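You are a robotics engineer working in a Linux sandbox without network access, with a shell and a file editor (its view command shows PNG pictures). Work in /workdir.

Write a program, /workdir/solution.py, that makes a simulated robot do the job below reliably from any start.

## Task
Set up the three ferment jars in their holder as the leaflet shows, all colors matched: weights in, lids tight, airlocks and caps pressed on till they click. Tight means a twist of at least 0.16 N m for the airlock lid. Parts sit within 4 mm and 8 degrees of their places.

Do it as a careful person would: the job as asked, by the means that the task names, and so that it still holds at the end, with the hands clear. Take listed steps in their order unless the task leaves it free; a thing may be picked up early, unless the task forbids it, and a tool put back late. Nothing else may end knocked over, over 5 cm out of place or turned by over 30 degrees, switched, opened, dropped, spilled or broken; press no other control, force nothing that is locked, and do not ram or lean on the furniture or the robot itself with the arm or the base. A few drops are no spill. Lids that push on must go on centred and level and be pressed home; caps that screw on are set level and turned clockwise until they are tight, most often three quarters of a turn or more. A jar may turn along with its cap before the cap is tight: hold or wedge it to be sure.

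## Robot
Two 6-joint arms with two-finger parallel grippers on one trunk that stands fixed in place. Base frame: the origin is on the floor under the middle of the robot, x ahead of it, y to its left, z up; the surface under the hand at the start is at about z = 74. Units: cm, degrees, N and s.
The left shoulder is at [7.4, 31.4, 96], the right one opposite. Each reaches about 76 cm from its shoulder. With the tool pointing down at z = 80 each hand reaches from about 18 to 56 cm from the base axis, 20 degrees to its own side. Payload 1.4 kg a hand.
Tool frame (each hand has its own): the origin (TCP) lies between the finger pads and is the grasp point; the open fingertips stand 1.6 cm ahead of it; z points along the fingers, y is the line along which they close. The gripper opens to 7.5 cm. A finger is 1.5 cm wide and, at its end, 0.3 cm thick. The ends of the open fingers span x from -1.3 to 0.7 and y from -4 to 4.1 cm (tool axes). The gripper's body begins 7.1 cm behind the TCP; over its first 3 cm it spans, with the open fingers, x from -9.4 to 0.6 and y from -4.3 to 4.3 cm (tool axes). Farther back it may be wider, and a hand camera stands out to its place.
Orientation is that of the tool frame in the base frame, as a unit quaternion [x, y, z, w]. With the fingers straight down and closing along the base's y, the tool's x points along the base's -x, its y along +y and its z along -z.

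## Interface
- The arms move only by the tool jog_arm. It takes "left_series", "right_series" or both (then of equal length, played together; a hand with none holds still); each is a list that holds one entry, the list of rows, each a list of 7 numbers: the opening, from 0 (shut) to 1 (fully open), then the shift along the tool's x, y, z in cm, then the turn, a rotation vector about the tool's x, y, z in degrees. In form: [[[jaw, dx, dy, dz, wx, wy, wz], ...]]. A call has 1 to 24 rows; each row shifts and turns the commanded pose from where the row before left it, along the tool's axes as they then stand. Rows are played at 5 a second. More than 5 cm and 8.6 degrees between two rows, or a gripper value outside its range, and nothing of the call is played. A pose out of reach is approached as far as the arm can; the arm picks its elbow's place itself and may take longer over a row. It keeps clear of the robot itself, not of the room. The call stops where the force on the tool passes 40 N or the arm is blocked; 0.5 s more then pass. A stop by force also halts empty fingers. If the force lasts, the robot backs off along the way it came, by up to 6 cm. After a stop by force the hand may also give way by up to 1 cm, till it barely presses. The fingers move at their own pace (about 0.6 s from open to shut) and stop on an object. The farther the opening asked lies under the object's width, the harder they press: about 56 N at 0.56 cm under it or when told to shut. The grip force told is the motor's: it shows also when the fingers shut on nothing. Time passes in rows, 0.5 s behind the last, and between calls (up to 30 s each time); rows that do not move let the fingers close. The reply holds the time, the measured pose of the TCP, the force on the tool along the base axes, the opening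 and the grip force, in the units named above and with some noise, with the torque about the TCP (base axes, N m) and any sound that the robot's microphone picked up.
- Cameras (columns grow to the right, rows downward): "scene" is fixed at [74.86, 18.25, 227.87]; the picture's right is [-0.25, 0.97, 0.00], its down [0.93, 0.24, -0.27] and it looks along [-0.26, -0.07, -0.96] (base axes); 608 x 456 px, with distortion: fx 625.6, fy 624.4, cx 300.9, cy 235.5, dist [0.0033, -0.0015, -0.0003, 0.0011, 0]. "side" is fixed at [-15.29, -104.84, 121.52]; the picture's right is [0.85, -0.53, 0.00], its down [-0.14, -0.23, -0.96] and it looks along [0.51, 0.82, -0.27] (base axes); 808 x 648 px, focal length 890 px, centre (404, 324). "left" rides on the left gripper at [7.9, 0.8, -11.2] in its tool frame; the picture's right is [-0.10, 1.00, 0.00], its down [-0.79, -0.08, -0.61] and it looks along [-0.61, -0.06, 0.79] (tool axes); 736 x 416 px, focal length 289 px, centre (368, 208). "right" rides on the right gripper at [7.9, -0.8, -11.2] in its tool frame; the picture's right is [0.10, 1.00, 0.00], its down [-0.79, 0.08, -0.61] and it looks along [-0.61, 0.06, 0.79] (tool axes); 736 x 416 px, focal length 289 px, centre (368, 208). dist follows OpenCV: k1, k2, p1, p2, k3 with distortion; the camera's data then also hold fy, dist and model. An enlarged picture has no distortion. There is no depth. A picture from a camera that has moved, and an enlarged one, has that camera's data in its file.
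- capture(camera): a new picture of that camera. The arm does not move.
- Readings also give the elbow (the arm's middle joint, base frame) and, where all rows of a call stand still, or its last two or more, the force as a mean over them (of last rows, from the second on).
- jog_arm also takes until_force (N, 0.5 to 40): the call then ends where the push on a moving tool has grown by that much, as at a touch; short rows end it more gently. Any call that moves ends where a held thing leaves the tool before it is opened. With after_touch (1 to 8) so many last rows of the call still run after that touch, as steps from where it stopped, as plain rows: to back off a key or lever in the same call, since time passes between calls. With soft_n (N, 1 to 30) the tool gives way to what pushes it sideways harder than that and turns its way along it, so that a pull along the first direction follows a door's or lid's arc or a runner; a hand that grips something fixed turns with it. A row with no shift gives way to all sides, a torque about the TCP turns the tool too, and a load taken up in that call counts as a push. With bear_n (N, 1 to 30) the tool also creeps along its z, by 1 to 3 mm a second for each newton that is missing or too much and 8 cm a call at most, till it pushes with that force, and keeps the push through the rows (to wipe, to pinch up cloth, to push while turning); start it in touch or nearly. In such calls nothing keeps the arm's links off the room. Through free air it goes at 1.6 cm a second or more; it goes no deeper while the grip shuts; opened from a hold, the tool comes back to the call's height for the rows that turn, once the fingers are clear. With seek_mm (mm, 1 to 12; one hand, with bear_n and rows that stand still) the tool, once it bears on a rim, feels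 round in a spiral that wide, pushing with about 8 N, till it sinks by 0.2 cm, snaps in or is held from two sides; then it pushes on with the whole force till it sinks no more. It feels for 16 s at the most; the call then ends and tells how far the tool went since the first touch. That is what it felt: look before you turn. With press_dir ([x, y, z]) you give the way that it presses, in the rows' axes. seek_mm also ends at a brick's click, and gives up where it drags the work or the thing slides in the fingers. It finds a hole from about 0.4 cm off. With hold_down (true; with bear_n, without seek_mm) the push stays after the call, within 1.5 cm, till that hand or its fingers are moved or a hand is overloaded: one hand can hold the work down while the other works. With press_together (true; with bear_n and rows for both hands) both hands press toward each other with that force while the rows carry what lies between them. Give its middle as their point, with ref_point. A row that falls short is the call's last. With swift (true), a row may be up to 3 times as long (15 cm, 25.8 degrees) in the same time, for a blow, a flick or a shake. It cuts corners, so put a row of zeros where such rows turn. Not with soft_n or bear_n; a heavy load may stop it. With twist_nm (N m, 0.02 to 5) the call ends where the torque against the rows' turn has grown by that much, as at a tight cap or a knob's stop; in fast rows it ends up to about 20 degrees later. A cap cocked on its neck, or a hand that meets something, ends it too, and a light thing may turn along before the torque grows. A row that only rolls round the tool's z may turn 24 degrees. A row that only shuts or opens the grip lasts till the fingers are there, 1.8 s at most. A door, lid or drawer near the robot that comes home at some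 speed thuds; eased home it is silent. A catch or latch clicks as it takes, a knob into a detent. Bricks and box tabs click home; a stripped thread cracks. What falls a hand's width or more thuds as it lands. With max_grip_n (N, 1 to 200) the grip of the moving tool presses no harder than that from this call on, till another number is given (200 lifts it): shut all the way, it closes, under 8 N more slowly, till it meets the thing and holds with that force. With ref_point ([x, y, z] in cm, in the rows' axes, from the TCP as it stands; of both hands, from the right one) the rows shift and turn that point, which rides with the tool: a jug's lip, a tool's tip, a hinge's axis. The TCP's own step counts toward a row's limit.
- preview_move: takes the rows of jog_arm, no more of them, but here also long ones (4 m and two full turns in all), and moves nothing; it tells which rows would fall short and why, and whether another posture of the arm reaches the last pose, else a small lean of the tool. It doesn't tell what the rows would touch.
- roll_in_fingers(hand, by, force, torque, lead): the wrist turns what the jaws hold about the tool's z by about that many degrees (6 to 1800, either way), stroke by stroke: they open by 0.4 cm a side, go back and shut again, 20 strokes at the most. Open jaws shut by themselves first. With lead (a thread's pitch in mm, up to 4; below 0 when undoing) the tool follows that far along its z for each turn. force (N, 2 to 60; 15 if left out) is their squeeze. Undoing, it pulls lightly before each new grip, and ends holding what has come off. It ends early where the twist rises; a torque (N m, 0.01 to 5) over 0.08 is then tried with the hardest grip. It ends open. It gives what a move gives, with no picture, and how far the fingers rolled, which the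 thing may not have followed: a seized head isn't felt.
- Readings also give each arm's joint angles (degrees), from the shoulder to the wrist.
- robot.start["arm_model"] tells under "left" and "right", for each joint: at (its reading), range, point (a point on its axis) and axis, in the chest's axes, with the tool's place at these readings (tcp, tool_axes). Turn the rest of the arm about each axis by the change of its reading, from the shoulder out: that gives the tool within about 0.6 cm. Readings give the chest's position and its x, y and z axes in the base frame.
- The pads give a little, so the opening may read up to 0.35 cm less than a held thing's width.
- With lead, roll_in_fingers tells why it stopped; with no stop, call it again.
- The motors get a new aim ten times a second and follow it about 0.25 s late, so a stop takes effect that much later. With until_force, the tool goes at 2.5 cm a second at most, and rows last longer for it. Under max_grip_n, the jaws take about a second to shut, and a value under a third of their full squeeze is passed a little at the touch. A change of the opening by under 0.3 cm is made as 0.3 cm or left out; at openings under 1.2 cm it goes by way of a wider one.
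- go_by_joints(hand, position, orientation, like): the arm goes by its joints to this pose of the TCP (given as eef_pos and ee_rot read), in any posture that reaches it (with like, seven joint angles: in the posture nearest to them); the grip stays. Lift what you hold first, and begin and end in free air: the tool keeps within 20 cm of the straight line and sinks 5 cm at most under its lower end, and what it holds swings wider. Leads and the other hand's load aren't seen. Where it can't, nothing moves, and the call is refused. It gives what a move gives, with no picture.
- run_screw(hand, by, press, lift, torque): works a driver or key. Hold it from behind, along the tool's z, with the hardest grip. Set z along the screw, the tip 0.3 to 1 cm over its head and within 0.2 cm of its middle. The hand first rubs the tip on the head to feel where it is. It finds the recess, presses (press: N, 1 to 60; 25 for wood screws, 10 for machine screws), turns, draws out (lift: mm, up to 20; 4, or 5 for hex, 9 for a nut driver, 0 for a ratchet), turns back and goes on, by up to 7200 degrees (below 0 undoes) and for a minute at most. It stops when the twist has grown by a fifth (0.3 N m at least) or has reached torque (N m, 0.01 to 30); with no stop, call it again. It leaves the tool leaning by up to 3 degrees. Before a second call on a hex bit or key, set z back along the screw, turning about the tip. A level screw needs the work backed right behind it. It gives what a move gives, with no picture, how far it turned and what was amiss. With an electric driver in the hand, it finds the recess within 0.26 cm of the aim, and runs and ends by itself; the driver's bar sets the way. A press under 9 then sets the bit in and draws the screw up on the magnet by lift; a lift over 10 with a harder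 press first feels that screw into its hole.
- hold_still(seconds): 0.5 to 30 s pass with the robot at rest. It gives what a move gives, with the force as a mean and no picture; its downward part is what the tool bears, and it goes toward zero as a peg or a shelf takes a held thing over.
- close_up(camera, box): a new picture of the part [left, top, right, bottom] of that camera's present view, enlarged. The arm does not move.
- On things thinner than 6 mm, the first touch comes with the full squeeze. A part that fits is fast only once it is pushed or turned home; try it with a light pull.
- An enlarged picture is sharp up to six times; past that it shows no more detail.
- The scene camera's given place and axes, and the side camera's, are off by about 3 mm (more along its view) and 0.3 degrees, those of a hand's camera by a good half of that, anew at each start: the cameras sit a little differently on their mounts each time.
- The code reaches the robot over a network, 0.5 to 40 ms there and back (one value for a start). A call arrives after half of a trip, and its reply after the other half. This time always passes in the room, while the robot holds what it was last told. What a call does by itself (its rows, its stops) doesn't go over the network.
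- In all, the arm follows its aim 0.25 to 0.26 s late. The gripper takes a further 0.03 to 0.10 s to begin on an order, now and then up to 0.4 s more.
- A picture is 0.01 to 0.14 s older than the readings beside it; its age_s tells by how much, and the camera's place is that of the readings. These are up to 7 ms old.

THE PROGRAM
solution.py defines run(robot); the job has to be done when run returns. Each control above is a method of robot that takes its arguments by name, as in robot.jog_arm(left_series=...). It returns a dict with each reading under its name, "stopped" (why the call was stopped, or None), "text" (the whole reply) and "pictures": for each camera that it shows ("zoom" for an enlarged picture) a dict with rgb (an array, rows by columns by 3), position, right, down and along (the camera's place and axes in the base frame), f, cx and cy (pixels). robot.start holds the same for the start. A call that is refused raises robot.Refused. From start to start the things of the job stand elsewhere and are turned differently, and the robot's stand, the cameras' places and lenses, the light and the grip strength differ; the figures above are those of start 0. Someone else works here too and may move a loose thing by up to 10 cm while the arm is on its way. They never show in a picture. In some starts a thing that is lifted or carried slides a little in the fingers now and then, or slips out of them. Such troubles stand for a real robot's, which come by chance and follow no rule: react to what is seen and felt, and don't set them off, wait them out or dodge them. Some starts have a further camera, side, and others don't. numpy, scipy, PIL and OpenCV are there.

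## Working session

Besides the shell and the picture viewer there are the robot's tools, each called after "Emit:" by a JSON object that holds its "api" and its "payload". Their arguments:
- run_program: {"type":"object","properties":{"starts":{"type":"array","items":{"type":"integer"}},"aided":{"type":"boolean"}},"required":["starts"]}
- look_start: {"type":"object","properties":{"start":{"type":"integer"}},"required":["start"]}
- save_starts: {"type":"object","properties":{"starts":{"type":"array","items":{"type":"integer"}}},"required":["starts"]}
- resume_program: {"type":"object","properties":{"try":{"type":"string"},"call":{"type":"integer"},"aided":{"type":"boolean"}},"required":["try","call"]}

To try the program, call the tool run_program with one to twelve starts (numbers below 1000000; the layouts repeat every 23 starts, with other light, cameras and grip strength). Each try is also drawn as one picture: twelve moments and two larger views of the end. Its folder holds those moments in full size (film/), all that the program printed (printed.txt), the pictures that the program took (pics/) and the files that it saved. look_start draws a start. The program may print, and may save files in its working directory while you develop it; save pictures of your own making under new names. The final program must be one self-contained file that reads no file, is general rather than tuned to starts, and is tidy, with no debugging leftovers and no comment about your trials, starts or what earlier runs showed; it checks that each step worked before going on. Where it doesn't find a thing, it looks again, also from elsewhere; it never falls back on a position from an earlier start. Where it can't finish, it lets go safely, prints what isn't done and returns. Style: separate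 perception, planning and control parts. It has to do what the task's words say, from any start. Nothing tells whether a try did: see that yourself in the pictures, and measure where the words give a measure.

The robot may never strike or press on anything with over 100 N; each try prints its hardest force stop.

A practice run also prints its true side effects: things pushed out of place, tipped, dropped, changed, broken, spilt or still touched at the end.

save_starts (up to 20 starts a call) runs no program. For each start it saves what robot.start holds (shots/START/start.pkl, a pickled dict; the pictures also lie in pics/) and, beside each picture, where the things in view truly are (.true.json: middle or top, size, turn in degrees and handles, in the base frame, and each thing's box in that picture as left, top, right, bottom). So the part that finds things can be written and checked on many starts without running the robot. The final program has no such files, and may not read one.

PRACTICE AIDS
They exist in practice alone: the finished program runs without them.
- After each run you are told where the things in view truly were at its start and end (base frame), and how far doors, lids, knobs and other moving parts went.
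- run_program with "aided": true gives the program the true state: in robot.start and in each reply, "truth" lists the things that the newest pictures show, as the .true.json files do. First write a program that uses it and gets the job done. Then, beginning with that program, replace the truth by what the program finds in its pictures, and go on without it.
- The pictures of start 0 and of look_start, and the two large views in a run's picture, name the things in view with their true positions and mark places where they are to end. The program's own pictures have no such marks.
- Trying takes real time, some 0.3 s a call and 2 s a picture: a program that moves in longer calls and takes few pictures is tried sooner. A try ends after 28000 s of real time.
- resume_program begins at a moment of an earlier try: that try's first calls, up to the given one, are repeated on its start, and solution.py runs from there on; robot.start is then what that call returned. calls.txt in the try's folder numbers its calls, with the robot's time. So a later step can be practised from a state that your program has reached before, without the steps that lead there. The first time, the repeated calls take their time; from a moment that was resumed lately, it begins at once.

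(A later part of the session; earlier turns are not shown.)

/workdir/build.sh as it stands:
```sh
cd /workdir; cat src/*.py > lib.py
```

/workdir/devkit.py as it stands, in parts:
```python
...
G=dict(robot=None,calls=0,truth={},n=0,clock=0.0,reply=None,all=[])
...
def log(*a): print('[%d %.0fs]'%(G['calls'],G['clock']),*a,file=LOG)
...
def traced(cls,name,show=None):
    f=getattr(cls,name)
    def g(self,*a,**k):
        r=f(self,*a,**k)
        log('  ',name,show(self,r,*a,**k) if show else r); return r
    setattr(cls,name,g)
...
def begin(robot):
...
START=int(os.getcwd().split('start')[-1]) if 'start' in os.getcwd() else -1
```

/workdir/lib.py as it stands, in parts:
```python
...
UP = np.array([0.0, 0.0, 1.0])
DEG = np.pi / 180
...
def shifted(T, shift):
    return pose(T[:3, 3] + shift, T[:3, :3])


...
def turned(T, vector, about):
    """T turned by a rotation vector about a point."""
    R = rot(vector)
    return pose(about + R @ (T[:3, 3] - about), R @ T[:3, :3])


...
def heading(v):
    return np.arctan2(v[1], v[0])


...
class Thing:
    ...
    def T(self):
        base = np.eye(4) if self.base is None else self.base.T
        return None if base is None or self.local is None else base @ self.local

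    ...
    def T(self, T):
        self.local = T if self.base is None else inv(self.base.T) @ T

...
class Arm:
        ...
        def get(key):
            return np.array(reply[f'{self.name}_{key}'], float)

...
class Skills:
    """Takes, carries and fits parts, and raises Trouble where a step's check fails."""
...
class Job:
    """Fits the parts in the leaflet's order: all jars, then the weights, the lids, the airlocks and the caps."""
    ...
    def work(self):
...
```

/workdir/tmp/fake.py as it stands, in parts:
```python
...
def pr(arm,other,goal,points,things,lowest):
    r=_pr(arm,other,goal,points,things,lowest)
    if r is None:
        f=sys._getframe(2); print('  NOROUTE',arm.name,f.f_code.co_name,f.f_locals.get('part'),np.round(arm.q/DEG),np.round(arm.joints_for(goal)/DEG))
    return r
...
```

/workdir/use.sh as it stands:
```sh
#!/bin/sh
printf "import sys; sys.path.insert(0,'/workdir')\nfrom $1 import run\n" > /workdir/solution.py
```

```bash
cd /workdir && export OMP_NUM_THREADS=1 OPENBLAS_NUM_THREADS=1; timeout 500 python tmp/fake.py 7t | tail -2 | cut -c1-300; cat > exp_moved.py <<'E'
from exp_full import *
PLAN={216:{('jar',0):(8,2,0),('weight',1):(-6,4,-10),('lid',0):(-8,-3,3)},
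      217:{('jar',2):(1,8,0),('weight',0):(-2,-8,5),('lid',0):(2,-3,0)},
      221:{('jar',1):(4,0,0),('weight',2):(8,0,0),('lid',0):(-1,1,3)}}.get(START,{})
_ins=Skills.insert
def ins(self,arm):
    part=arm.held; key=(part.kind,sum(p.fitted for p in self.world.parts[part.kind]))
    if key in PLAN:
        x,y,a=PLAN.pop(key); h=self.world.holder; log('PERTURB',key,h.T[:3,3],heading(h.T[:3,0])/DEG)
        h.T=shifted(turned(h.T,UP*a*DEG,h.T[:3,3]),(x,y,0))
    _ins(self,arm)
Skills.insert=ins
traced(Job,'survey',lambda s,r,p:'holder %s'%(None if s.world.holder.T is None else (s.world.holder.T[:3,3],heading(s.world.holder.T[:3,0])/DEG),))
class Done(Exception): pass
_fa=Skills.fasten
def fa(self,part):
    if part.kind=='lid': raise Done
    _fa(self,part)
Skills.fasten=fa
_sv=Job.survey
def sv(self,p):
    if G['clock']>800: raise Done
    _sv(self,p)
Job.survey=sv
def run(robot):
    job,_=begin(robot)
    try: job.work()
    except Trouble as t: pr('Giving up',t)
    except Done: pr('test ends')
E
./use.sh exp_moved; python -c "import exp_moved"
```

```text
  turn left 30 150 J3 63;  turn left 10 180 J3 82;  turn left 10 180 J3 99;All three jars are set up.
7t 600 calls 3206 rows 225 pics sim 941 s cpu 147
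```

Emit:
{"api": "run_program", "payload": {"starts": [216,217,221], "aided": true}}

```text
start 216: the program ran to its end; ended at 1083 s after 664 calls; force stops 0; side effects: none; picture: runs/039_start216/film.png
truly, at the start (base frame, cm): jar holder middle [54.8, 18.0, 74.9], turned 14.0 degrees; cabbage ferment jar middle [59.5, 44.5, 80.2], turned -90.0 degrees; pickling weight middle [43.4, 49.9, 76.1], turned -14.0 degrees; beet ferment jar middle [66.8, 34.3, 79.8], turned 5.0 degrees; pickling weight middle [45.2, 42.3, 76.2], turned -6.0 degrees; carrot ferment jar middle [62.8, 55.6, 80.2], turned -27.0 degrees; pickling weight middle [44.7, 32.3, 76.2], turned -103.0 degrees; airlock lid middle [53.6, -27.2, 76.1], turned 88.0 degrees; airlock middle [62.3, -2.3, 75.6], turned -176.0 degrees; airlock cap middle [44.7, -17.6, 75.5], turned 145.0 degrees; airlock lid middle [53.4, -5.8, 76.1], turned 91.0 degrees; airlock middle [61.3, -14.3, 76.4], turned 70.0 degrees; airlock cap middle [45.6, -27.0, 75.5], turned 88.0 degrees; airlock lid middle [53.9, -18.2, 76.1], turned 88.0 degrees; airlock middle [61.6, -27.5, 78.7], turned 88.0 degrees; airlock cap middle [44.2, -7.7, 75.5], turned -54.0 degrees
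truly, at the end (base frame, cm): jar holder middle [54.9, 18.0, 74.9], turned 14.0 degrees; cabbage ferment jar middle [45.3, 16.8, 79.8], turned -75.0 degrees; pickling weight middle [43.4, 49.9, 76.1], turned -14.0 degrees; beet ferment jar middle [54.6, 19.0, 79.8], turned 104.0 degrees; pickling weight middle [63.3, 22.1, 75.8], turned 6.0 degrees; carrot ferment jar middle [71.5, 23.4, 79.4], turned -76.0 degrees; pickling weight middle [44.7, 32.3, 76.2], turned -102.0 degrees; airlock lid middle [53.6, -27.2, 76.1], turned 88.0 degrees; airlock middle [62.3, -2.3, 75.6], turned -176.0 degrees; airlock cap middle [44.7, -17.6, 75.5], turned 145.0 degrees; airlock lid middle [53.4, -5.8, 76.1], turned 91.0 degrees; airlock middle [61.3, -14.3, 76.4], turned 70.0 degrees; airlock cap middle [45.6, -27.0, 75.5], turned 88.0 degrees; airlock lid middle [53.9, -18.2, 76.1], turned 88.0 degrees; airlock middle [61.6, -27.5, 78.7], turned 88.0 degrees; airlock cap middle [44.2, -7.7, 75.5], turned -54.0 degrees
purple jar: the purple jar does not go in
purple jar: the purple jar does not go in
purple jar: the purple jar is not where it was
weight: the weight does not show in its place
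test ends

start 217: the program ran to its end; ended at 817 s after 447 calls; force stops 0; side effects: fer lid is still touched; picture: runs/039_start217/film.png
truly, at the start (base frame, cm): jar holder middle [41.7, 0.0, 74.9], turned 94.0 degrees; cabbage ferment jar middle [51.9, 31.4, 80.2], turned -10.0 degrees; pickling weight middle [40.5, 38.4, 76.2], turned 126.0 degrees; beet ferment jar middle [57.8, 19.2, 80.2], turned 168.0 degrees; pickling weight middle [38.8, 28.4, 76.2], turned 37.0 degrees; carrot ferment jar middle [60.5, 39.7, 80.0], turned -154.0 degrees; pickling weight middle [45.8, 19.1, 76.2], turned -9.0 degrees; airlock lid middle [45.2, -39.2, 76.1], turned 89.0 degrees; airlock middle [66.5, -25.1, 75.6], turned 174.0 degrees; airlock cap middle [39.3, -25.0, 75.5], turned -52.0 degrees; airlock lid middle [47.0, -23.7, 76.1], turned 78.0 degrees; airlock middle [65.5, -32.3, 75.6], turned 179.0 degrees; airlock cap middle [38.6, -40.2, 75.5], turned 0.0 degrees; airlock lid middle [51.7, -31.7, 76.1], turned 90.0 degrees; airlock middle [50.5, -40.4, 76.4], turned 178.0 degrees; airlock cap middle [58.8, -18.8, 75.3], turned 78.0 degrees
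truly, at the end (base frame, cm): jar holder middle [41.7, 0.0, 74.9], turned 94.0 degrees; cabbage ferment jar middle [41.2, -9.6, 79.8], turned -86.0 degrees; pickling weight middle [41.3, -9.7, 83.4], turned 1.0 degrees; beet ferment jar middle [40.4, 0.0, 79.8], turned -175.0 degrees; pickling weight middle [40.5, -0.1, 83.4], turned -120.0 degrees; carrot ferment jar middle [39.7, 9.6, 79.8], turned 95.0 degrees; pickling weight middle [39.7, 9.6, 83.4], turned -95.0 degrees; airlock lid middle [45.2, -39.2, 76.1], turned 89.0 degrees; airlock middle [66.5, -25.1, 75.6], turned 174.0 degrees; airlock cap middle [39.3, -25.0, 75.5], turned -52.0 degrees; airlock lid middle [42.4, -3.1, 89.9], turned 173.0 degrees; airlock middle [65.5, -32.3, 75.6], turned 179.0 degrees; airlock cap middle [38.6, -40.2, 75.5], turned 0.0 degrees; airlock lid middle [51.7, -31.7, 76.1], turned 90.0 degrees; airlock middle [50.5, -40.4, 76.4], turned 178.0 degrees; airlock cap middle [58.8, -18.8, 75.3], turned 78.0 degrees
orange jar: the holder has moved
weight: the holder has moved
weight: stopped in row 20 (left hand): the held thing left the tool; the commanded pose is now the measured one
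purple lid: the holder has moved
test ends

start 221: the program ran to its end; ended at 534 s after 355 calls; force stops 0; side effects: fer lid is still touched; picture: runs/039_start221/film.png
truly, at the start (base frame, cm): jar holder middle [53.0, 20.6, 74.9], turned 4.0 degrees; cabbage ferment jar middle [53.6, 45.0, 80.2], turned -89.0 degrees; pickling weight middle [41.1, 56.0, 76.2], turned -40.0 degrees; beet ferment jar middle [60.1, 34.5, 79.9], turned -117.0 degrees; pickling weight middle [43.4, 46.5, 76.2], turned -24.0 degrees; carrot ferment jar middle [54.9, 55.7, 80.2], turned 83.0 degrees; pickling weight middle [38.8, 36.8, 76.2], turned 45.0 degrees; airlock lid middle [47.4, -27.3, 76.1], turned -97.0 degrees; airlock middle [60.5, -3.7, 76.3], turned 64.0 degrees; airlock cap middle [41.0, -16.5, 75.5], turned 90.0 degrees; airlock lid middle [49.2, -3.0, 76.0], turned 27.0 degrees; airlock middle [56.5, -21.9, 76.4], turned -107.0 degrees; airlock cap middle [39.8, -22.7, 75.5], turned 42.0 degrees; airlock lid middle [48.0, -16.0, 76.1], turned 169.0 degrees; airlock middle [57.0, -25.5, 78.7], turned 90.0 degrees; airlock cap middle [38.5, -6.7, 75.5], turned 61.0 degrees
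truly, at the end (base frame, cm): jar holder middle [53.0, 20.3, 74.9], turned 4.0 degrees; cabbage ferment jar middle [43.4, 20.8, 79.8], turned -86.0 degrees; pickling weight middle [43.3, 20.7, 83.4], turned -126.0 degrees; beet ferment jar middle [53.0, 21.5, 79.8], turned -177.0 degrees; pickling weight middle [53.2, 21.4, 83.4], turned -20.0 degrees; carrot ferment jar middle [62.6, 22.3, 79.8], turned 94.0 degrees; pickling weight middle [62.7, 22.2, 83.4], turned -41.0 degrees; airlock lid middle [47.4, -27.3, 76.1], turned -97.0 degrees; airlock middle [60.5, -3.7, 76.3], turned 64.0 degrees; airlock cap middle [41.0, -16.5, 75.5], turned 90.0 degrees; airlock lid middle [49.2, -3.0, 76.0], turned 27.0 degrees; airlock middle [56.5, -21.9, 76.4], turned -107.0 degrees; airlock cap middle [39.8, -22.7, 75.5], turned 42.0 degrees; airlock lid middle [62.6, 22.2, 85.8], turned 176.0 degrees; airlock middle [57.0, -25.5, 78.7], turned 90.0 degrees; airlock cap middle [38.5, -6.7, 75.5], turned 61.0 degrees
purple jar: the holder has moved
weight: the holder has moved
orange lid: the holder has moved
test ends
```

```bash
cd /workdir; cp lib.py solution.py; for s in 216 217 221; do echo == $s; grep -n "PERTURB\|PRINT\|survey\|SURVEY" runs/039_start$s/dev.txt | cut -c1-200; done
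```

```text
== 216
1:[0 0s] SURVEY missing ['holder', 'parts tray', 'jar tray', 'leaflet']
2:[27 30s]    survey holder (array([54.83, 17.44, 74.  ]), np.float64(13.56359125195033))
9:[37 72s] PERTURB ('jar', 0) [54.83 17.44 74.  ] 13.56359125195033
223:[271 386s] PRINT purple jar: the purple jar does not go in
353:[427 610s] PRINT purple jar: the purple jar does not go in
369:[457 714s] PRINT purple jar: the purple jar is not where it was
370:[457 714s] SURVEY missing ['purple jar']
413:[485 758s]    survey holder (array([54.93, 17.5 , 74.  ]), np.float64(13.595452362506883))
529:[653 1056s] PRINT weight: the weight does not show in its place
541:[664 1080s] PRINT test ends
== 217
1:[0 0s] SURVEY missing ['holder', 'parts tray', 'jar tray', 'leaflet']
2:[29 34s]    survey holder (array([42.03, -0.21, 74.  ]), np.float64(94.3728134499497))
66:[123 182s] PERTURB ('jar', 2) [42.14 -0.25 74.  ] 94.36075896157116
69:[126 187s] PRINT orange jar: the holder has moved
70:[127 189s] SURVEY missing []
99:[143 208s]    survey holder (array([41.64, -0.25, 74.  ]), np.float64(94.48144009217864))
131:[188 278s] PERTURB ('weight', 0) [41.83 -0.25 74.  ] 94.46277535599603
134:[191 284s] PRINT weight: the holder has moved
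135:[192 286s] SURVEY missing []
164:[208 308s]    survey holder (array([41.59, -0.23, 74.  ]), np.float64(94.55280150131378))
166:[209 324s] PRINT weight: stopped in row 20 (left hand): the held thing left the tool; the commanded pose is now the measured one
167:[215 331s] SURVEY missing ['weight']
208:[242 362s]    survey holder (array([41.56, -0.23, 74.  ]), np.float64(94.57397912716145))
360:[443 809s] PERTURB ('lid', 0) [41.61 -0.24 74.  ] 94.58774323189066
363:[446 814s] PRINT purple lid: the holder has moved
364:[447 817s] PRINT test ends
== 221
1:[0 0s] SURVEY missing ['holder', 'parts tray', 'jar tray', 'leaflet']
2:[27 29s]    survey holder (array([53.11, 20.92, 74.  ]), np.float64(4.261403684407109))
38:[84 124s] PERTURB ('jar', 1) [53.24 20.97 74.  ] 4.697958828471991
42:[87 128s] PRINT purple jar: the holder has moved
43:[88 129s] SURVEY missing []
74:[103 148s]    survey holder (array([53.19, 20.67, 74.  ]), np.float64(3.813788962016794))
193:[255 369s] PERTURB ('weight', 2) [53.34 20.6  74.  ] 4.467192235350449
196:[258 375s] PRINT weight: the holder has moved
197:[259 377s] SURVEY missing []
228:[274 395s]    survey holder (array([53.36, 20.5 , 74.  ]), np.float64(3.915990670051595))
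255:[313 469s] PERTURB ('lid', 0) [53.5  20.51 74.  ] 4.3814424797338
258:[316 474s] PRINT orange lid: the holder has moved
259:[317 477s] SURVEY missing []
290:[332 495s]    survey holder (array([53.44, 20.43, 74.  ]), np.float64(3.9323755321841776))
308:[355 533s] PRINT test ends
```

```bash
cd /workdir && sed -n 9,75p runs/039_start216/dev.txt | cut -c1-150 | grep -v tray
```

```text
[37 72s] PERTURB ('jar', 0) [54.83 17.44 74.  ] 13.56359125195033
[43 86s]    look 3 follow_boards holder x1 score 0.43 len 165 surp 3.3 [0.08 0.1  0.36] [ 0.4 -0.1  0.2]
[43 86s]    post_spotter right
[44 86s]    look 4 view_seat holder x1 score 0.31 len 13 surp 1.7 [0.22 0.08 0.09] [ 0. -0.  0.]
[44 86s]    look 5 view_seat holder x1 score 0.32 len 13 surp 0.6 [0.23 0.09 0.1 ] [ 0.  -0.1  0. ]
[45 86s]    look 6 view_seat holder x1 score 0.32 len 110 surp 1.0 [-0.01  0.02  0.13] [ 0.2 -0.1  0.3]
[45 86s]    look 7 view_seat holder x1 score 0.32 len 110 surp 0.5 [-0.02 -0.01  0.13] [ 0.2 -0.   0.4]
[45 86s]    look 8 measure_held jar x2 score 0.48 len 124 surp 0.4 [ 0.03  0.02 -0.14] [ 0.6  0.6 -0.6]
[45 86s]    line_up est [-0.34 -0.01  2.5 ] lean 1.9 TRUE [7.48 1.91 2.4 ] tilt 2/0
[48 90s]    look 9 view_seat holder x1 score 0.34 len 17 surp 2.1 [0.25 0.13 0.06] [ 0.  -0.   0.1]
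[48 90s]    look 10 view_seat holder x1 score 0.33 len 17 surp 0.8 [0.26 0.14 0.06] [ 0.  -0.1  0.1]
[49 90s]    look 11 view_seat holder x1 score 0.35 len 99 surp 1.1 [-0.02 -0.01  0.13] [ 0.1 -0.1  0.3]
[49 90s]    look 12 view_seat holder x1 score 0.35 len 98 surp 0.6 [-0.04 -0.04  0.13] [ 0.1 -0.   0.5]
[49 90s]    look 13 measure_held jar x2 score 0.43 len 123 surp 1.2 [ 0.11 -0.04 -0.07] [ 0.2 -0.2  0. ]
[49 90s]    line_up est [-0.39  0.1   1.77] lean 1.4 TRUE [7.38 2.01 1.7 ] tilt 2/0
[53 96s]    look 14 view_seat holder x1 score 0.30 len 16 surp 0.7 [ 0.13  0.11 -0.03] [0.  0.  0.1]
[53 96s]    look 15 view_seat holder x1 score 0.30 len 16 surp 0.3 [ 0.14  0.1  -0.04] [0. 0. 0.]
[54 96s]    look 16 view_seat holder x1 score 0.35 len 98 surp 1.3 [ 0.05 -0.    0.13] [ 0.2 -0.1  0.3]
[54 96s]    look 17 view_seat holder x1 score 0.35 len 98 surp 1.7 [0.15 0.11 0.12] [0.2 0.1 0.9]
[54 96s]    look 18 measure_held jar x2 score 0.48 len 123 surp 0.6 [-0.09  0.03  0.05] [-0.2  0.3 -0. ]
[54 96s]    line_up est [-0.2   0.14  1.92] lean 1.0 TRUE [7.58 2.11 1.8 ] tilt 2/0
[61 102s]    look 19 view_seat holder x1 score 0.30 len 20 surp 0.5 [0.12 0.07 0.03] [ 0. -0.  0.]
[61 102s]    look 20 view_seat holder x1 score 0.31 len 20 surp 0.2 [0.11 0.09 0.04] [ 0. -0.  0.]
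[62 102s]    look 21 view_seat holder x1 score 0.36 len 93 surp 1.1 [0.08 0.02 0.13] [ 0.2 -0.1  0.3]
[62 102s]    look 22 view_seat holder x1 score 0.36 len 93 surp 1.0 [0.14 0.08 0.12] [0.2 0.1 0.6]
[62 102s]    look 23 measure_held jar x2 score 0.55 len 121 surp 0.7 [-0.04  0.03  0.04] [-0.2 -0.1  0.7]
[62 102s]    line_up est [-0.21 -0.04  1.35] lean 0.2 TRUE [7.58 1.91 1.2 ] tilt 1/0
[67 109s]    lower h=-0.62 lateral [-0.14  0.14] F [5.1, 0.3, 3.8]
[71 113s]    look 24 follow_boards holder x1 score 0.56 len 53 surp 3.9 [-0.    0.2  -0.45] [ 0.2 -0.1 -0.1]
[71 113s]    post_spotter right
[72 113s]    look 25 view_seat holder x1 score 0.50 len 53 surp 0.8 [-0.03  0.07 -0.05] [ 0.1 -0.3  0.1]
[73 113s]    look 26 view_seat holder x1 score 0.37 len 145 surp 3.5 [ 0.05  0.29 -0.21] [ 0.   0.2 -0.2]
[73 113s]    look 27 view_seat holder x1 score 0.36 len 146 surp 1.4 [ 0.12  0.32 -0.21] [-0.   0.1  0.1]
[73 113s]    look 28 confirm jar x2 score 0.60 len 103 surp 0.0 [0.   0.01 0.01] [ 0.2 -0.2  0.1]
[73 113s]    confirm orange jar est [0.   0.01 0.01] lean 0.3 TRUE [ 7.68  1.91 -0.4 ] tilt 0/0
[73 113s] CHECKPOINT purple jar
[73 113s] HOLD purple jar left h9.8 t49 at [65.97 33.63 74.44]
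[79 127s]    look 29 follow_boards holder x1 score 0.47 len 111 surp 1.6 [ 0.03  0.02 -0.05] [ 0.2 -0.2 -0.1]
[80 127s]    look 30 inspect jar x1 score 0.54 len 48 surp 3.1 [0.18 0.11 0.4 ] [-0.4 -1.8 -0.3]
[84 132s]    look 31 inspect jar x1 score 0.59 len 56 surp 0.3 [-0.13 -0.07 -0.1 ] [0.2 0.2 0.2]
[88 135s]    look 32 inspect jar x1 score 0.57 len 56 surp 0.0 [ 0.02 -0.    0.04] [ 0.1 -0.  -0. ]
[88 135s]    centre_fingers purple jar shift [-0.09 -0.09 -0.06] miss [0.07 0.04 0.15] turn 0.3 q [-3. 57. 55. 28. 93. -2.]
[89 137s]    shut purple jar w 5.05 grip 46.7 est-true [ 0.38 -0.58  0.26] tilt 10/11
[96 149s]    look 33 follow_boards holder x1 score 0.42 len 170 surp 10.7 [ 0.07  0.21 -0.15] [-0.1  0.8 -0.6]
[96 149s]    post_spotter right
[97 149s]    look 34 view_seat holder x1 score 0.44 len 23 surp 4.0 [ 0.17  0.19 -0.29] [-0.1 -0.1  0.2]
[98 149s]    look 35 view_seat holder x1 score 0.41 len 160 surp 3.4 [0.04 0.18 0.04] [ 0.4 -0.2  0.5]
[98 149s]    look 36 view_seat holder x1 score 0.34 len 160 surp 2.8 [-0.02  0.29 -0.15] [0.2 0.9 0.3]
[98 149s]    look 37 measure_held jar x2 score 0.41 len 115 surp 7.6 [ 0.16 -0.   -0.52] [-0.8  0.8 -3.1]
[98 149s]    look 38 measure_held jar x2 score 0.41 len 115 surp 2.8 [ 0.16 -0.   -0.53] [-1.   0.8 -3.3]
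[98 149s]    line_up est [-0.58 -0.51  2.38] lean 2.0 TRUE [7.19 1.74 2.3 ] tilt 2/0
[103 158s]    look 39 view_seat holder x1 score 0.31 len 37 surp 2.4 [ 0.09  0.28 -0.04] [0.  0.  0.2]
[103 158s]    look 40 view_seat holder x1 score 0.36 len 37 surp 7.6 [ 0.81  0.33 -0.28] [ 0.1 -0.4  0.2]
[104 158s]    look 41 view_seat holder x1 score 0.40 len 141 surp 1.9 [-0.06  0.08  0.06] [ 0.4 -0.2  0.2]
[104 158s]    look 42 view_seat holder x1 score 0.40 len 145 surp 5.6 [ 0.26  0.7  -0.05] [ 0.6 -0.1  0.5]
[104 158s]    look 43 measure_held jar x2 score 0.34 len 116 surp 10.3 [ 0.34  0.21 -0.02] [ 0.5 -0.1  1.6]
[104 158s]    look 44 measure_held jar x2 score 0.41 len 117 surp 12.6 [ 0.72  0.33 -0.02] [ 0.6 -0.4 -0.5]
[104 158s]    line_up est [0.18 0.16 1.89] lean 0.3 TRUE [7.89 2.14 1.8 ] tilt 0/0
[109 167s]    look 45 view_seat holder x1 score 0.31 len 43 surp 1.9 [ 0.06  0.22 -0.05] [-0.  -0.   0.3]
[109 167s]    look 46 view_seat holder x1 score 0.37 len 44 surp 8.4 [ 0.81  0.25 -0.3 ] [ 0.3 -0.4  0.7]
[110 167s]    look 47 view_seat holder x1 score 0.41 len 138 surp 1.8 [-0.03  0.07  0.06] [ 0.4 -0.2  0.1]
[110 167s]    look 48 view_seat holder x1 score 0.41 len 142 surp 4.7 [ 0.25  0.62 -0.04] [ 0.6 -0.1  0.5]
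[110 167s]    look 49 measure_held jar x2 score 0.40 len 117 surp 0.6 [0.04 0.05 0.  ] [ 0.3 -0.   0.9]
[110 167s]    look 50 measure_held jar x2 score 0.46 len 118 surp 3.5 [ 0.11  0.19 -0.01] [-0.1  0.3  4.6]
[110 167s]    line_up est [-0.06  0.22  1.81] lean 0.8 TRUE [7.49 2.04 1.7 ] tilt 1/0
[120 178s]    look 51 view_seat holder x1 score 0.35 len 37 surp 2.5 [-0.01 -0.06  0.28] [-0.1  0.1  0.2]
[120 178s]    look 52 view_seat holder x1 score 0.36 len 37 surp 1.0 [ 0.01 -0.05  0.31] [0.1 0.3 0.1]
```

```bash
cd /workdir && sh build.sh && cmp lib.py solution.py && echo same; python tmp/unused.py; wc -l solution.py; grep -n "0.35" src/*.py | head -20
```

```text
same
arg pose_at _
arg sensitivity _
attrs set()
long []
2842 solution.py
src/d_detect.py:48:        'purple': tint((280, 300, 350, 362), (0.13, 0.22)), 'purple jar': tint((280, 300, 368, 378), (0.2, 0.35)),
src/d_detect.py:58:        maps[paint] = 0.35 + (maps[paint] - 0.35) * lit
src/e_model.py:88:    SCENE = np.r_[0.4, 0.4, 0.8, [0.35 * DEG] * 3]
src/e_model.py:257:    doubt, effort = ((0.5, 0.4, 7, 8), 10) if thing.upset else ((0.35, 0.15, 3, 7), 4)
src/e_model.py:408:            if fit.merit > 0.35 and fit.surprise < 30:
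src/e_model.py:410:        return [board for board, merit in merits.items() if merit <= 0.35]
src/h_skills.py:156:            if miss < 0.35:
src/h_skills.py:279:            part.seated = part.engaged or height < spec.travel - 0.35
src/h_skills.py:308:        self.world.put_in_seat(part, fastened and (part.kind in SNAPPING or height < 0.35 and not astray))
```

```bash
cd /workdir && sed -n 215,420p src/e_model.py
```

```text
    lever = transport(T[:3, :3] @ thing.shape.middle)
    return lever.T @ information @ lever


def likely_poses(sights, thing, known):
    """Poses at which a thing's paints show, the best first: each with its score, and whether that is in a stand."""
    for sight in sights:
        sight.account_for(known)
    boards = [other for other in known if other.kind in BOARD_SIZES]
    z = TABLE + {'jar': 5.0, 'airlock': 2.4}.get(thing.kind, 1.6)
    ways = [T for tilt in SPECS[thing.kind].tilts[:None if thing.upset else 1] for T in rests(thing.kind, tilt, 15)]
    matches = []
    for spot in colour_spots(sights, own_paint(thing), z, 7, boards):
        poses = [shifted(T, np.r_[spot[:2], ground_height(spot, boards)]) for T in ways]
        matches += [(*match, False) for match in match_paints(sights, thing, poses, spot, 2.0)]
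    for tray in boards if thing.kind == 'airlock' else ():
        for x, y in STANDS if tray.kind == 'parts tray' else ():
            T = tray.T @ pose((x, y, STAND_SEAT))
            if colour_lead(sights, thing, T, known) > 0:
                matches += [(*match, True) for match in match_paints(sights, thing, [T], T[:3, 3] + 3 * UP, 0.3)]
    points = np.vstack([thing.shape.extent[::4], np.outer((0.5, 1, 1.5), thing.shape.middle)])
    room = clearance(np.array([match[1] for match in matches] + [np.eye(4)]), points, set(known) - set(boards), False)
    matches = [(score + 0.3 * min(0, spare + 0.6), *rest) for (score, *rest), spare in zip(matches, room)]
    return sorted((match for match in matches if match[0] > -0.2), key=first, reverse=True)


def apart(kind, A, B):
    """Whether two poses of a part differ by so much that each needs a fit of its own."""
    return max(np.linalg.norm(A[:2, 3] - B[:2, 3]) / 1.5, abs(A[2, 3] - B[2, 3]) / 0.5,
               angle_between(A[:3, 2], B[:3, 2]) / (9 * DEG),
               abs(difference(A, B)[5]) / (20 * DEG) * (kind == 'jar')) > 1


def rests_near(shape, T, known):
    """How a thing would come to rest at T, and how it would if the edge of a board were a little elsewhere."""
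    boards = [other for other in known if other.kind in BOARD_SIZES]
    nudges = [np.zeros(3)] + [0.6 * level(a * DEG) for a in range(0, 360, 90)]
    return [shifted(resting_pose(shape, shifted(T, nudge), boards), -nudge) for nudge in nudges]


def find_part(sights, thing, known):
    """Looks for a thing among what the known things leave unexplained. Gives its pose, or None."""
    doubt, effort = ((0.5, 0.4, 7, 8), 10) if thing.upset else ((0.35, 0.15, 3, 7), 4)
    best, tried = (-np.inf, None), []
    for score, T, in_stand in likely_poses(sights, thing, known):
        if (score + 0.65) / 2 < best[0] or len(tried) >= 3 * effort:
            break
        if sum(np.linalg.norm(T[:2, 3] - other[:2, 3]) < 4.5 for other in tried) >= effort and not in_stand:
            continue
        for rest in [T] if in_stand else rests_near(thing.shape, T, known):
            if all(apart(thing.kind, rest, other) for other in tried):
                tried.append(rest)
                views = clearest_views([sight.shot.view(known) for sight in sights], thing.shape, rest)
                fit = search_pose(views, thing.shape, rest, pose_doubt(thing, rest, *doubt), 0.3, 1, 100 * effort)
                misses = sum(np.linalg.norm(fit.T[:3, 3] - miss) < 1.5 for miss in thing.misses)
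                if score + fit.merit > 0.4 and colour_lead(sights, thing, fit.T, known) > -0.03:
                    best = max(best, ((score + fit.merit) / 2 - 0.15 * misses, fit.T), key=first)
    return best[1]


def tell_pose(sights, thing, guess, known):
    """Compares, in close-ups, all the ways in which a thing may lie. Gives the pose that fits best, or None."""
    starts, tried, best = [], [guess], (0.0, None)
    for _, T, in_stand in likely_poses(sights, thing, known):
        rivals = [other for other in starts if abs(tilt_of(other) - tilt_of(T)) < 1]
        if len(rivals) < 3 and all(apart(thing.kind, T, other) for other in rivals):
            starts.append(T)
            for rest in [T] if in_stand else rests_near(thing.shape, T, known):
                tried += [rest] * all(apart(thing.kind, rest, other) for other in tried)
    for T in (T for tilt in SPECS[thing.kind].tilts for T in rests(thing.kind, tilt, 30)):
        centred = shifted(T, apply(guess, thing.shape.middle) - apply(T, thing.shape.middle))
        rest = rests_near(thing.shape, centred, known)[0]
        tried += [rest] * all(apart(thing.kind, rest, other) for other in tried)
    views = [sight.shot.view(known) for sight in sights]
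    for T in tried:
        joint = search_pose(views, thing.shape, T, pose_doubt(thing, T, 0.5, 0.3, 5, 8), 0.3, 2, 1200)
        fits = [search_pose([view], thing.shape, joint.T, pose_doubt(thing, joint.T, 0.15, 0.15, 1.5, 2), 0.3, 1, 200)
                for view in views]
        evidence = sum(fit.length * (fit.merit - 0.004 * joint.surprise - 0.25) for fit in fits)
        if colour_lead(sights, thing, joint.T, known) > -0.03:
            best = max(best, (evidence, joint.T), key=first)
    return best[1]


def clearest_views(views, shape, T, count=4):
    """The views that show the most of a shape, in the most detail."""
    points = apply(T, shape.extent[::3])
    worth = [view.shows(points).mean() ** 2 * view.scale(T[:3, 3]) for view in views]
    return [views[i] for i in np.argsort(worth)[::-1][:count] if worth[i] >= 0.3 * max(worth)]


class World:
    """The things of the job, each with its pose once it has been found."""

    KINDS = ('jar', 'weight', 'lid', 'airlock', 'cap')

    def __init__(self):
        self.holder, self.leaflet = Thing('holder'), Thing('leaflet')
        self.trays = [Thing('parts tray'), Thing('jar tray')]
        self.boards = [self.holder, *self.trays]
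        self.parts = {kind: [Thing(kind, None if kind == 'weight' else colour) for colour in COLOURS]
                      for kind in self.KINDS}
        self.things = [*self.boards, self.leaflet, *itertools.chain(*self.parts.values())]

    def known(self, but=()):
        return [thing for thing in self.things if thing not in but and thing.T is not None]

    def place_of(self, part):
        """The part's place in the row of three."""
        return self.parts[part.kind].index(part)

    def below(self, part):
        kind = SPECS[part.kind].below
        return self.holder if kind == 'holder' else self.parts[kind][self.place_of(part)]

    def seat(self, part, below=None):
        """The pose in which a part is to end, given that of the thing below it."""
        x, y = POCKETS[self.place_of(part)] if part.kind == 'jar' else (0, 0)
        return (self.below(part).T if below is None else below) @ pose((x, y, SPECS[part.kind].seat))

    def final_pose(self, part):
        """The same before the things below it are in their places."""
        below = self.below(part)
        return self.seat(part, None if below is self.holder else self.final_pose(below))

    def put_in_seat(self, part, fitted):
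        """Notes that a part rests in its place, and from now on moves with the holder."""
        part.base, part.seated, part.fitted, part.upset = self.holder, True, fitted, False
        part.T = shifted(self.seat(part), UP * (0 if fitted else SPECS[part.kind].rest))

    def loose(self):
        return [thing for thing in self.known() if thing.kind in SPECS and thing.base is None]

    def fixed_to(self, thing):
        return [thing] + [other for other in self.known() if other.base is thing]

    def missing(self):
        return [thing for thing in self.things if thing.local is None]


class Eyes:
    """Takes pictures and keeps the world and the calibration up to date with them."""

    def __init__(self, robot, world, calibration, arms):
        self.robot, self.world, self.calibration, self.arms = robot, world, calibration, arms
        self.scene = SceneCamera(robot.start['pictures']['scene'], calibration)
        self.gains = {}

    def shoot(self, camera, points=None, most=3.0):
        """A picture; enlarged, by most at the most, to what it takes to show these points."""
        if points is None:
            picture = self.robot.capture(camera=camera.name)['pictures'][camera.name]
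        else:
            view = View(camera.lens, camera.pose_at(camera.q) @ camera.mount)
            size = np.array(view.size, float)
            pixels = np.clip(view.project(points), 0, size)
            span = size * np.clip((np.ptp(pixels, axis=0) / size).max(), 1 / most, 1)
            low = np.clip((pixels.min(0) + pixels.max(0) - span) / 2, 0, size - span)
            corners = [int(value) for value in np.r_[low, low + span]]
            picture = self.robot.close_up(camera=camera.name, box=corners)['pictures']['zoom']
        if camera is not self.scene:
            camera.locate(View(picture).camera @ inv(camera.mount))
        return Shot(camera, picture, self.arms)

    def overview(self):
        """Enlarged pictures of the whole table from the fixed camera."""
        return [self.shoot(self.scene, box((22, y, TABLE), (76, y + 44, TABLE + 2)), 4) for y in (-52, -14, 24)]

    def sights(self, shots):
        for name in {shot.camera.name for shot in shots} - set(self.gains):
            self.gains[name] = colour_balance([shot.view() for shot in shots if shot.camera.name == name])
        return [Sight(shot, self.gains[shot.camera.name]) for shot in shots]

    def fit_board(self, shot, board):
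        group, doubt = self.world.fixed_to(board), self.calibration.expectation(shot, board)
        effort = (3, 2000) if np.diag(doubt)[:2].max() > 0.5 ** 2 else (1, 300)
        view = shot.view(self.world.known(group))
        return search_pose([view], Group(group), board.T, np.linalg.inv(doubt), 0.5, *effort)

    def calibrate(self, shots, boards):
        """Refines the cameras' poses and the boards' places, beginning with the most telling pictures.

        Gives the boards that ought to show but are not where they were thought to be.
        """
        pairs, merits = [], {}
        for shot, board in itertools.product(shots, (board for board in boards if board.local is not None)):
            group = self.world.fixed_to(board)
            length = seen_edges(shot.view(self.world.known(group)), Group(group), board.T, 1.0)[3].sum()
            if length > 35:
                pairs.append((length * (self.fit_board(shot, board).merit - 0.3 if len(shots) > 1 else 1), shot, board))
        for _, shot, board in sorted(pairs, key=first, reverse=True):
            fit = self.fit_board(shot, board)
            merits[board] = max(merits.get(board, 0), fit.merit)
            if fit.merit > 0.35 and fit.surprise < 30:
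                self.calibration.update(shot, board, fit)
        return [board for board, merit in merits.items() if merit <= 0.35]

    def follow_boards(self, shots):
        """Calibrates, and allows for the trays having been nudged. Gives the boards that have to be found anew.

        The holder is always among these if it has strayed, since the edges of one pocket also fit the next.
        """
        for board in self.world.boards:
            self.calibration.loosen(board, 0.08, 0.3)
        strayed = self.calibrate(shots, self.world.boards)
        if strayed and all(shot.hand for shot in shots):
```

```bash
cd /workdir && cat src/i_job.py
```

```text
# ======================================================================================
# The job
# ======================================================================================

ATTEMPTS = 12
SURVEYS = ({'left': ((18, 37, 100, 20), (-8, 32, 97, 3), (-30, 38, 100, 20)),
            'right': ((2, 37, 100, 20), (-12, 32, 97, 3), (-30, 38, 100, 20))},
           {'left': ((35, 34, 99, 10), (5, 44, 100, 15), (-20, 46, 100, 25), (-45, 32, 99, 5)),
            'right': ((20, 34, 99, 10), (-5, 44, 100, 15), (-25, 46, 100, 25), (-45, 32, 99, 5))})


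class Job:
    """Fits the parts in the leaflet's order: all jars, then the weights, the lids, the airlocks and the caps."""

    def __init__(self, robot):
        self.world = World()
        calibration = Calibration(self.world.boards)
        self.arms = [Arm(robot, name, calibration) for name in ('left', 'right')]
        self.eyes = Eyes(robot, self.world, calibration, self.arms)
        self.skills = Skills(self.arms, self.world, self.eyes)

    def survey(self, places):
        """Looks over the whole table with the fixed camera and with each free hand."""
        self.skills.park_hands(loaded_too=True)
        shots = self.eyes.overview()
        for arm in (arm for arm in self.arms if not arm.held):
            arm.opening = 0.5
            for place in places[arm.name]:
                with contextlib.suppress(Trouble):
                    self.skills.go(arm, polar_pose(arm, *place))
                    shots.append(self.eyes.shoot(arm))
            self.skills.park(arm)
        self.eyes.make_out(shots)

    def find(self, things):
        """Makes sure that the places of these things are known."""
        for places in (*SURVEYS, SURVEYS[0]):
            if any(thing.local is None for thing in things):
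                with contextlib.suppress(Trouble):
                    self.survey(places)
        missing = [str(thing) for thing in things if thing.local is None]
        if missing:
            raise Trouble(f'not found: {", ".join(missing)}')

    def clear_away(self, part):
        """Moves a part to a free spot, if it is known how it lies and a hand can take it. Tells that it is done."""
        if part.base is None and not part.upset:
            move = plan_pick(self.arms, part, self.world.known([part]))
            if move.arm is not None:
                self.skills.pick(move.arm, part, move.grip)
        if part.base in self.arms:
            self.skills.put_away(part.base)
        part.tried.clear()
        return True

    def advance(self, part):
        """Takes a part as far as one grasp goes: to the table for a better grasp, or home. Tells if it is home."""
        world, skills = self.world, self.skills
        if part.upset and part.base is None:
            skills.examine(part)
            if part.local is None:
                raise Trouble(f'the {part} is not where it seemed to be')
        if not part.seated and part.base is None:
            others, overturned = world.known([part]), part.overturned
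            move = (plan_pick(self.arms, part, others) if overturned
                    else plan_move(self.arms, part, world.seat(part), others))
            if move.cost > AWKWARD_COST and (blocker := find_blocker(self.arms, world, part)):
                self.persist(self.advance if blocker.kind == part.kind else self.clear_away, blocker)
                return False
            if move.arm is None:
                part.lose()
                part.tried.clear()
                raise Trouble(f'no hand can take the {part}')
            skills.pick(move.arm, part, move.grip)
            if overturned:
                part.tried.clear()
                skills.put_away(move.arm)
            elif move.spot is not None:
                skills.set_down(move.arm, move.spot)
        if part.base in self.arms and not part.seated:
            skills.insert(part.base)
        if part.seated:
            skills.fasten(part)
        return part.fitted

    def recover(self, part, trouble):
        """Gets the hands clear, and brings the world up to date."""
        for arm in self.arms:
            arm.setbacks += 1
            if arm.held or arm.opening == 0 or isinstance(trouble, Stopped):
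                self.skills.withdraw(arm)
        if part.base in self.arms and (isinstance(trouble, BadHold) or part.base.setbacks > 2):
            self.skills.put_away(part.base)
        if isinstance(trouble, NoRoute):
            self.skills.park_hands()
        if self.world.holder.upset:
            self.survey(SURVEYS[0])
        if part.local is None and part.misses and self.world.holder.local is not None:
            if np.linalg.norm((part.misses[-1] - self.world.seat(part)[:3, 3])[:2]) < 7:
                self.skills.look_in_seat(part)

    def persist(self, step, part):
        """Repeats a step on a part till it is done, and recovers from each trouble."""
        for _ in range(ATTEMPTS):
            self.find([self.world.holder, part])
            try:
                if step(part):
                    return
            except Trouble as trouble:
                print(f'{part}: {trouble}')
                with contextlib.suppress(Trouble):
                    self.recover(part, trouble)
                if part.fitted:
                    return
        raise Trouble(f'the {part} could not be fitted')

    def work(self):
        self.find([self.world.holder])
        for part in self.world.loose():
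            if gets_hemmed_in(self.arms, self.world, part):
                self.persist(self.clear_away, part)
        for parts in self.world.parts.values():
            while todo := [part for part in parts if not part.fitted]:
                self.find([self.world.holder, *todo])
                self.persist(self.advance, plan_next(self.arms, self.world, todo))

    def finish(self):
        """Leaves the hands empty and clear, and tells what is not done."""
        for arm, step in itertools.product(self.arms, (self.skills.withdraw, self.skills.put_away) * 3):
            if arm.held:
                with contextlib.suppress(Trouble):
                    step(arm)
        self.skills.park_hands()
        undone = [str(part) for parts in self.world.parts.values() for part in parts if not part.fitted]
        print(f'Not done: {", ".join(undone)}.' if undone else 'All three jars are set up.')


def run(robot):
    job = Job(robot)
    try:
        job.work()
    except (Trouble, robot.Refused) as trouble:
        print(f'Giving up: {trouble}.')
    finally:
        job.finish()
```

```bash
cd /workdir && sed -n 411,470p src/e_model.py; grep -n "def watch" -A32 src/h_skills.py; grep -n "def check_holder" -A12 src/h_skills.py
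```

```text
    def follow_boards(self, shots):
        """Calibrates, and allows for the trays having been nudged. Gives the boards that have to be found anew.

        The holder is always among these if it has strayed, since the edges of one pocket also fit the next.
        """
        for board in self.world.boards:
            self.calibration.loosen(board, 0.08, 0.3)
        strayed = self.calibrate(shots, self.world.boards)
        if strayed and all(shot.hand for shot in shots):
            region = np.vstack([apply(board.T, 1.2 * board.shape.corners) for board in strayed])
            second = self.shoot(self.scene, region, 4)
            shots, strayed = [second, *shots], self.calibrate([second], strayed)
        trays = [board for board in strayed if board in self.world.trays]
        for tray in trays:
            self.calibration.loosen(tray, 1.0, 3.0)
        return [board for board in strayed if board not in trays] + self.calibrate(shots, trays)

    def find_board(self, sights, board):
        """Finds the holder or a tray roughly, with the camera that shows it best."""
        x, y, top = BOARD_SIZES[board.kind]
        pattern, yaws = (HOLDER_PATTERN, 360) if board is self.world.holder else (board_pattern(x / 2, y / 2), 180)
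        taken = [other.T for other in self.world.boards if other.local is not None]
        best = (None, 0.25)
        for name in ('scene', 'left', 'right'):
            own = [sight for sight in sights if sight.shot.camera.name == name]
            if own and best[1] < 0.5:
                found = find_flat(own, pattern, TABLE + top, np.arange(0, yaws, 6) * DEG, taken)
                best = max(best, found, key=lambda pair: pair[1])
        board.T = best[0]
        self.calibration.loosen(board, 1.0, 2.0)

    def tell_trays_apart(self, shots):
        """The trays differ in their width and in the stands that one of them has, more likely at its far side."""
        def merit(tray, place, T):
            doubts = [(shot.view(), self.calibration.expectation(shot, place)) for shot in shots]
            return sum(search_pose([view], tray.shape, T, np.linalg.inv(doubt), 0.6, 1, 500).score
                       for view, doubt in doubts if view.shows(apply(place.T, place.shape.extent)).mean() > 0.6)

        trays, best = self.world.trays, {}
        for tray, place in itertools.product(trays, trays):
            poses = [place.T @ pose(rotation=rot(UP * k * np.pi / 2)) for k in range(4)]
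            best[tray, place] = max(((merit(tray, place, T) + 0.1 * T[0, 0], T) for T in poses), key=first)
        places = max(itertools.permutations(trays),
                     key=lambda places: sum(best[pair][0] for pair in zip(trays, places)))
        for tray, place in zip(trays, places):
            tray.T = best[tray, place][1]

    def find_leaflet(self, sights):
        leaflet = self.world.leaflet
        near = [sight for sight in sights if sight.shot.hand]
        T, score = find_flat(near, LEAFLET_PATTERN, TABLE + 0.3, np.arange(-45, 46, 3) * DEG)
        if score > 0.3:
            views = clearest_views([sight.shot.view() for sight in near], leaflet.shape, T)
            leaflet.T = search_pose(views, leaflet.shape, T, spread((0.5, 1.5, 0.05), (0.1, 0.1, 1.5)), 1.0, 2, 600).T

    def find_parts(self, sights, parts):
        for part in sorted(parts, key=lambda part: -part.shape.radius):
            part.T = find_part(sights, part, self.world.known([part]))

232:    def check_holder(self):
233-        if self.world.holder.upset:
234-            raise Trouble('the holder has moved')
235-
236-    def line_up(self, arm, slide):
237-        """Measures the held part and the thing below it in the same pictures. Gives the part's seat."""
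238-        shots, seat = self.eyes.view_seat(arm.held, arm, self.spotter)
239-        self.remeasure(arm, shots, slide)
240-        return seat
241-
242-    def hover(self, arm, seat, nudge):
243-        """Brings the held part to just above the rim, nudged aside by that much. Gives the seat as seen from there."""
244-        part, spec = arm.held, SPECS[arm.held.kind]
```

```bash
cd /workdir && rm -rf tmp/src_v13 && cp -r src tmp/src_v13 && cp solution.py tmp/solution_v13.py && md5sum solution.py
```

```text
a3c73ca175491ea0dcd24bfee0912d18  solution.py
```

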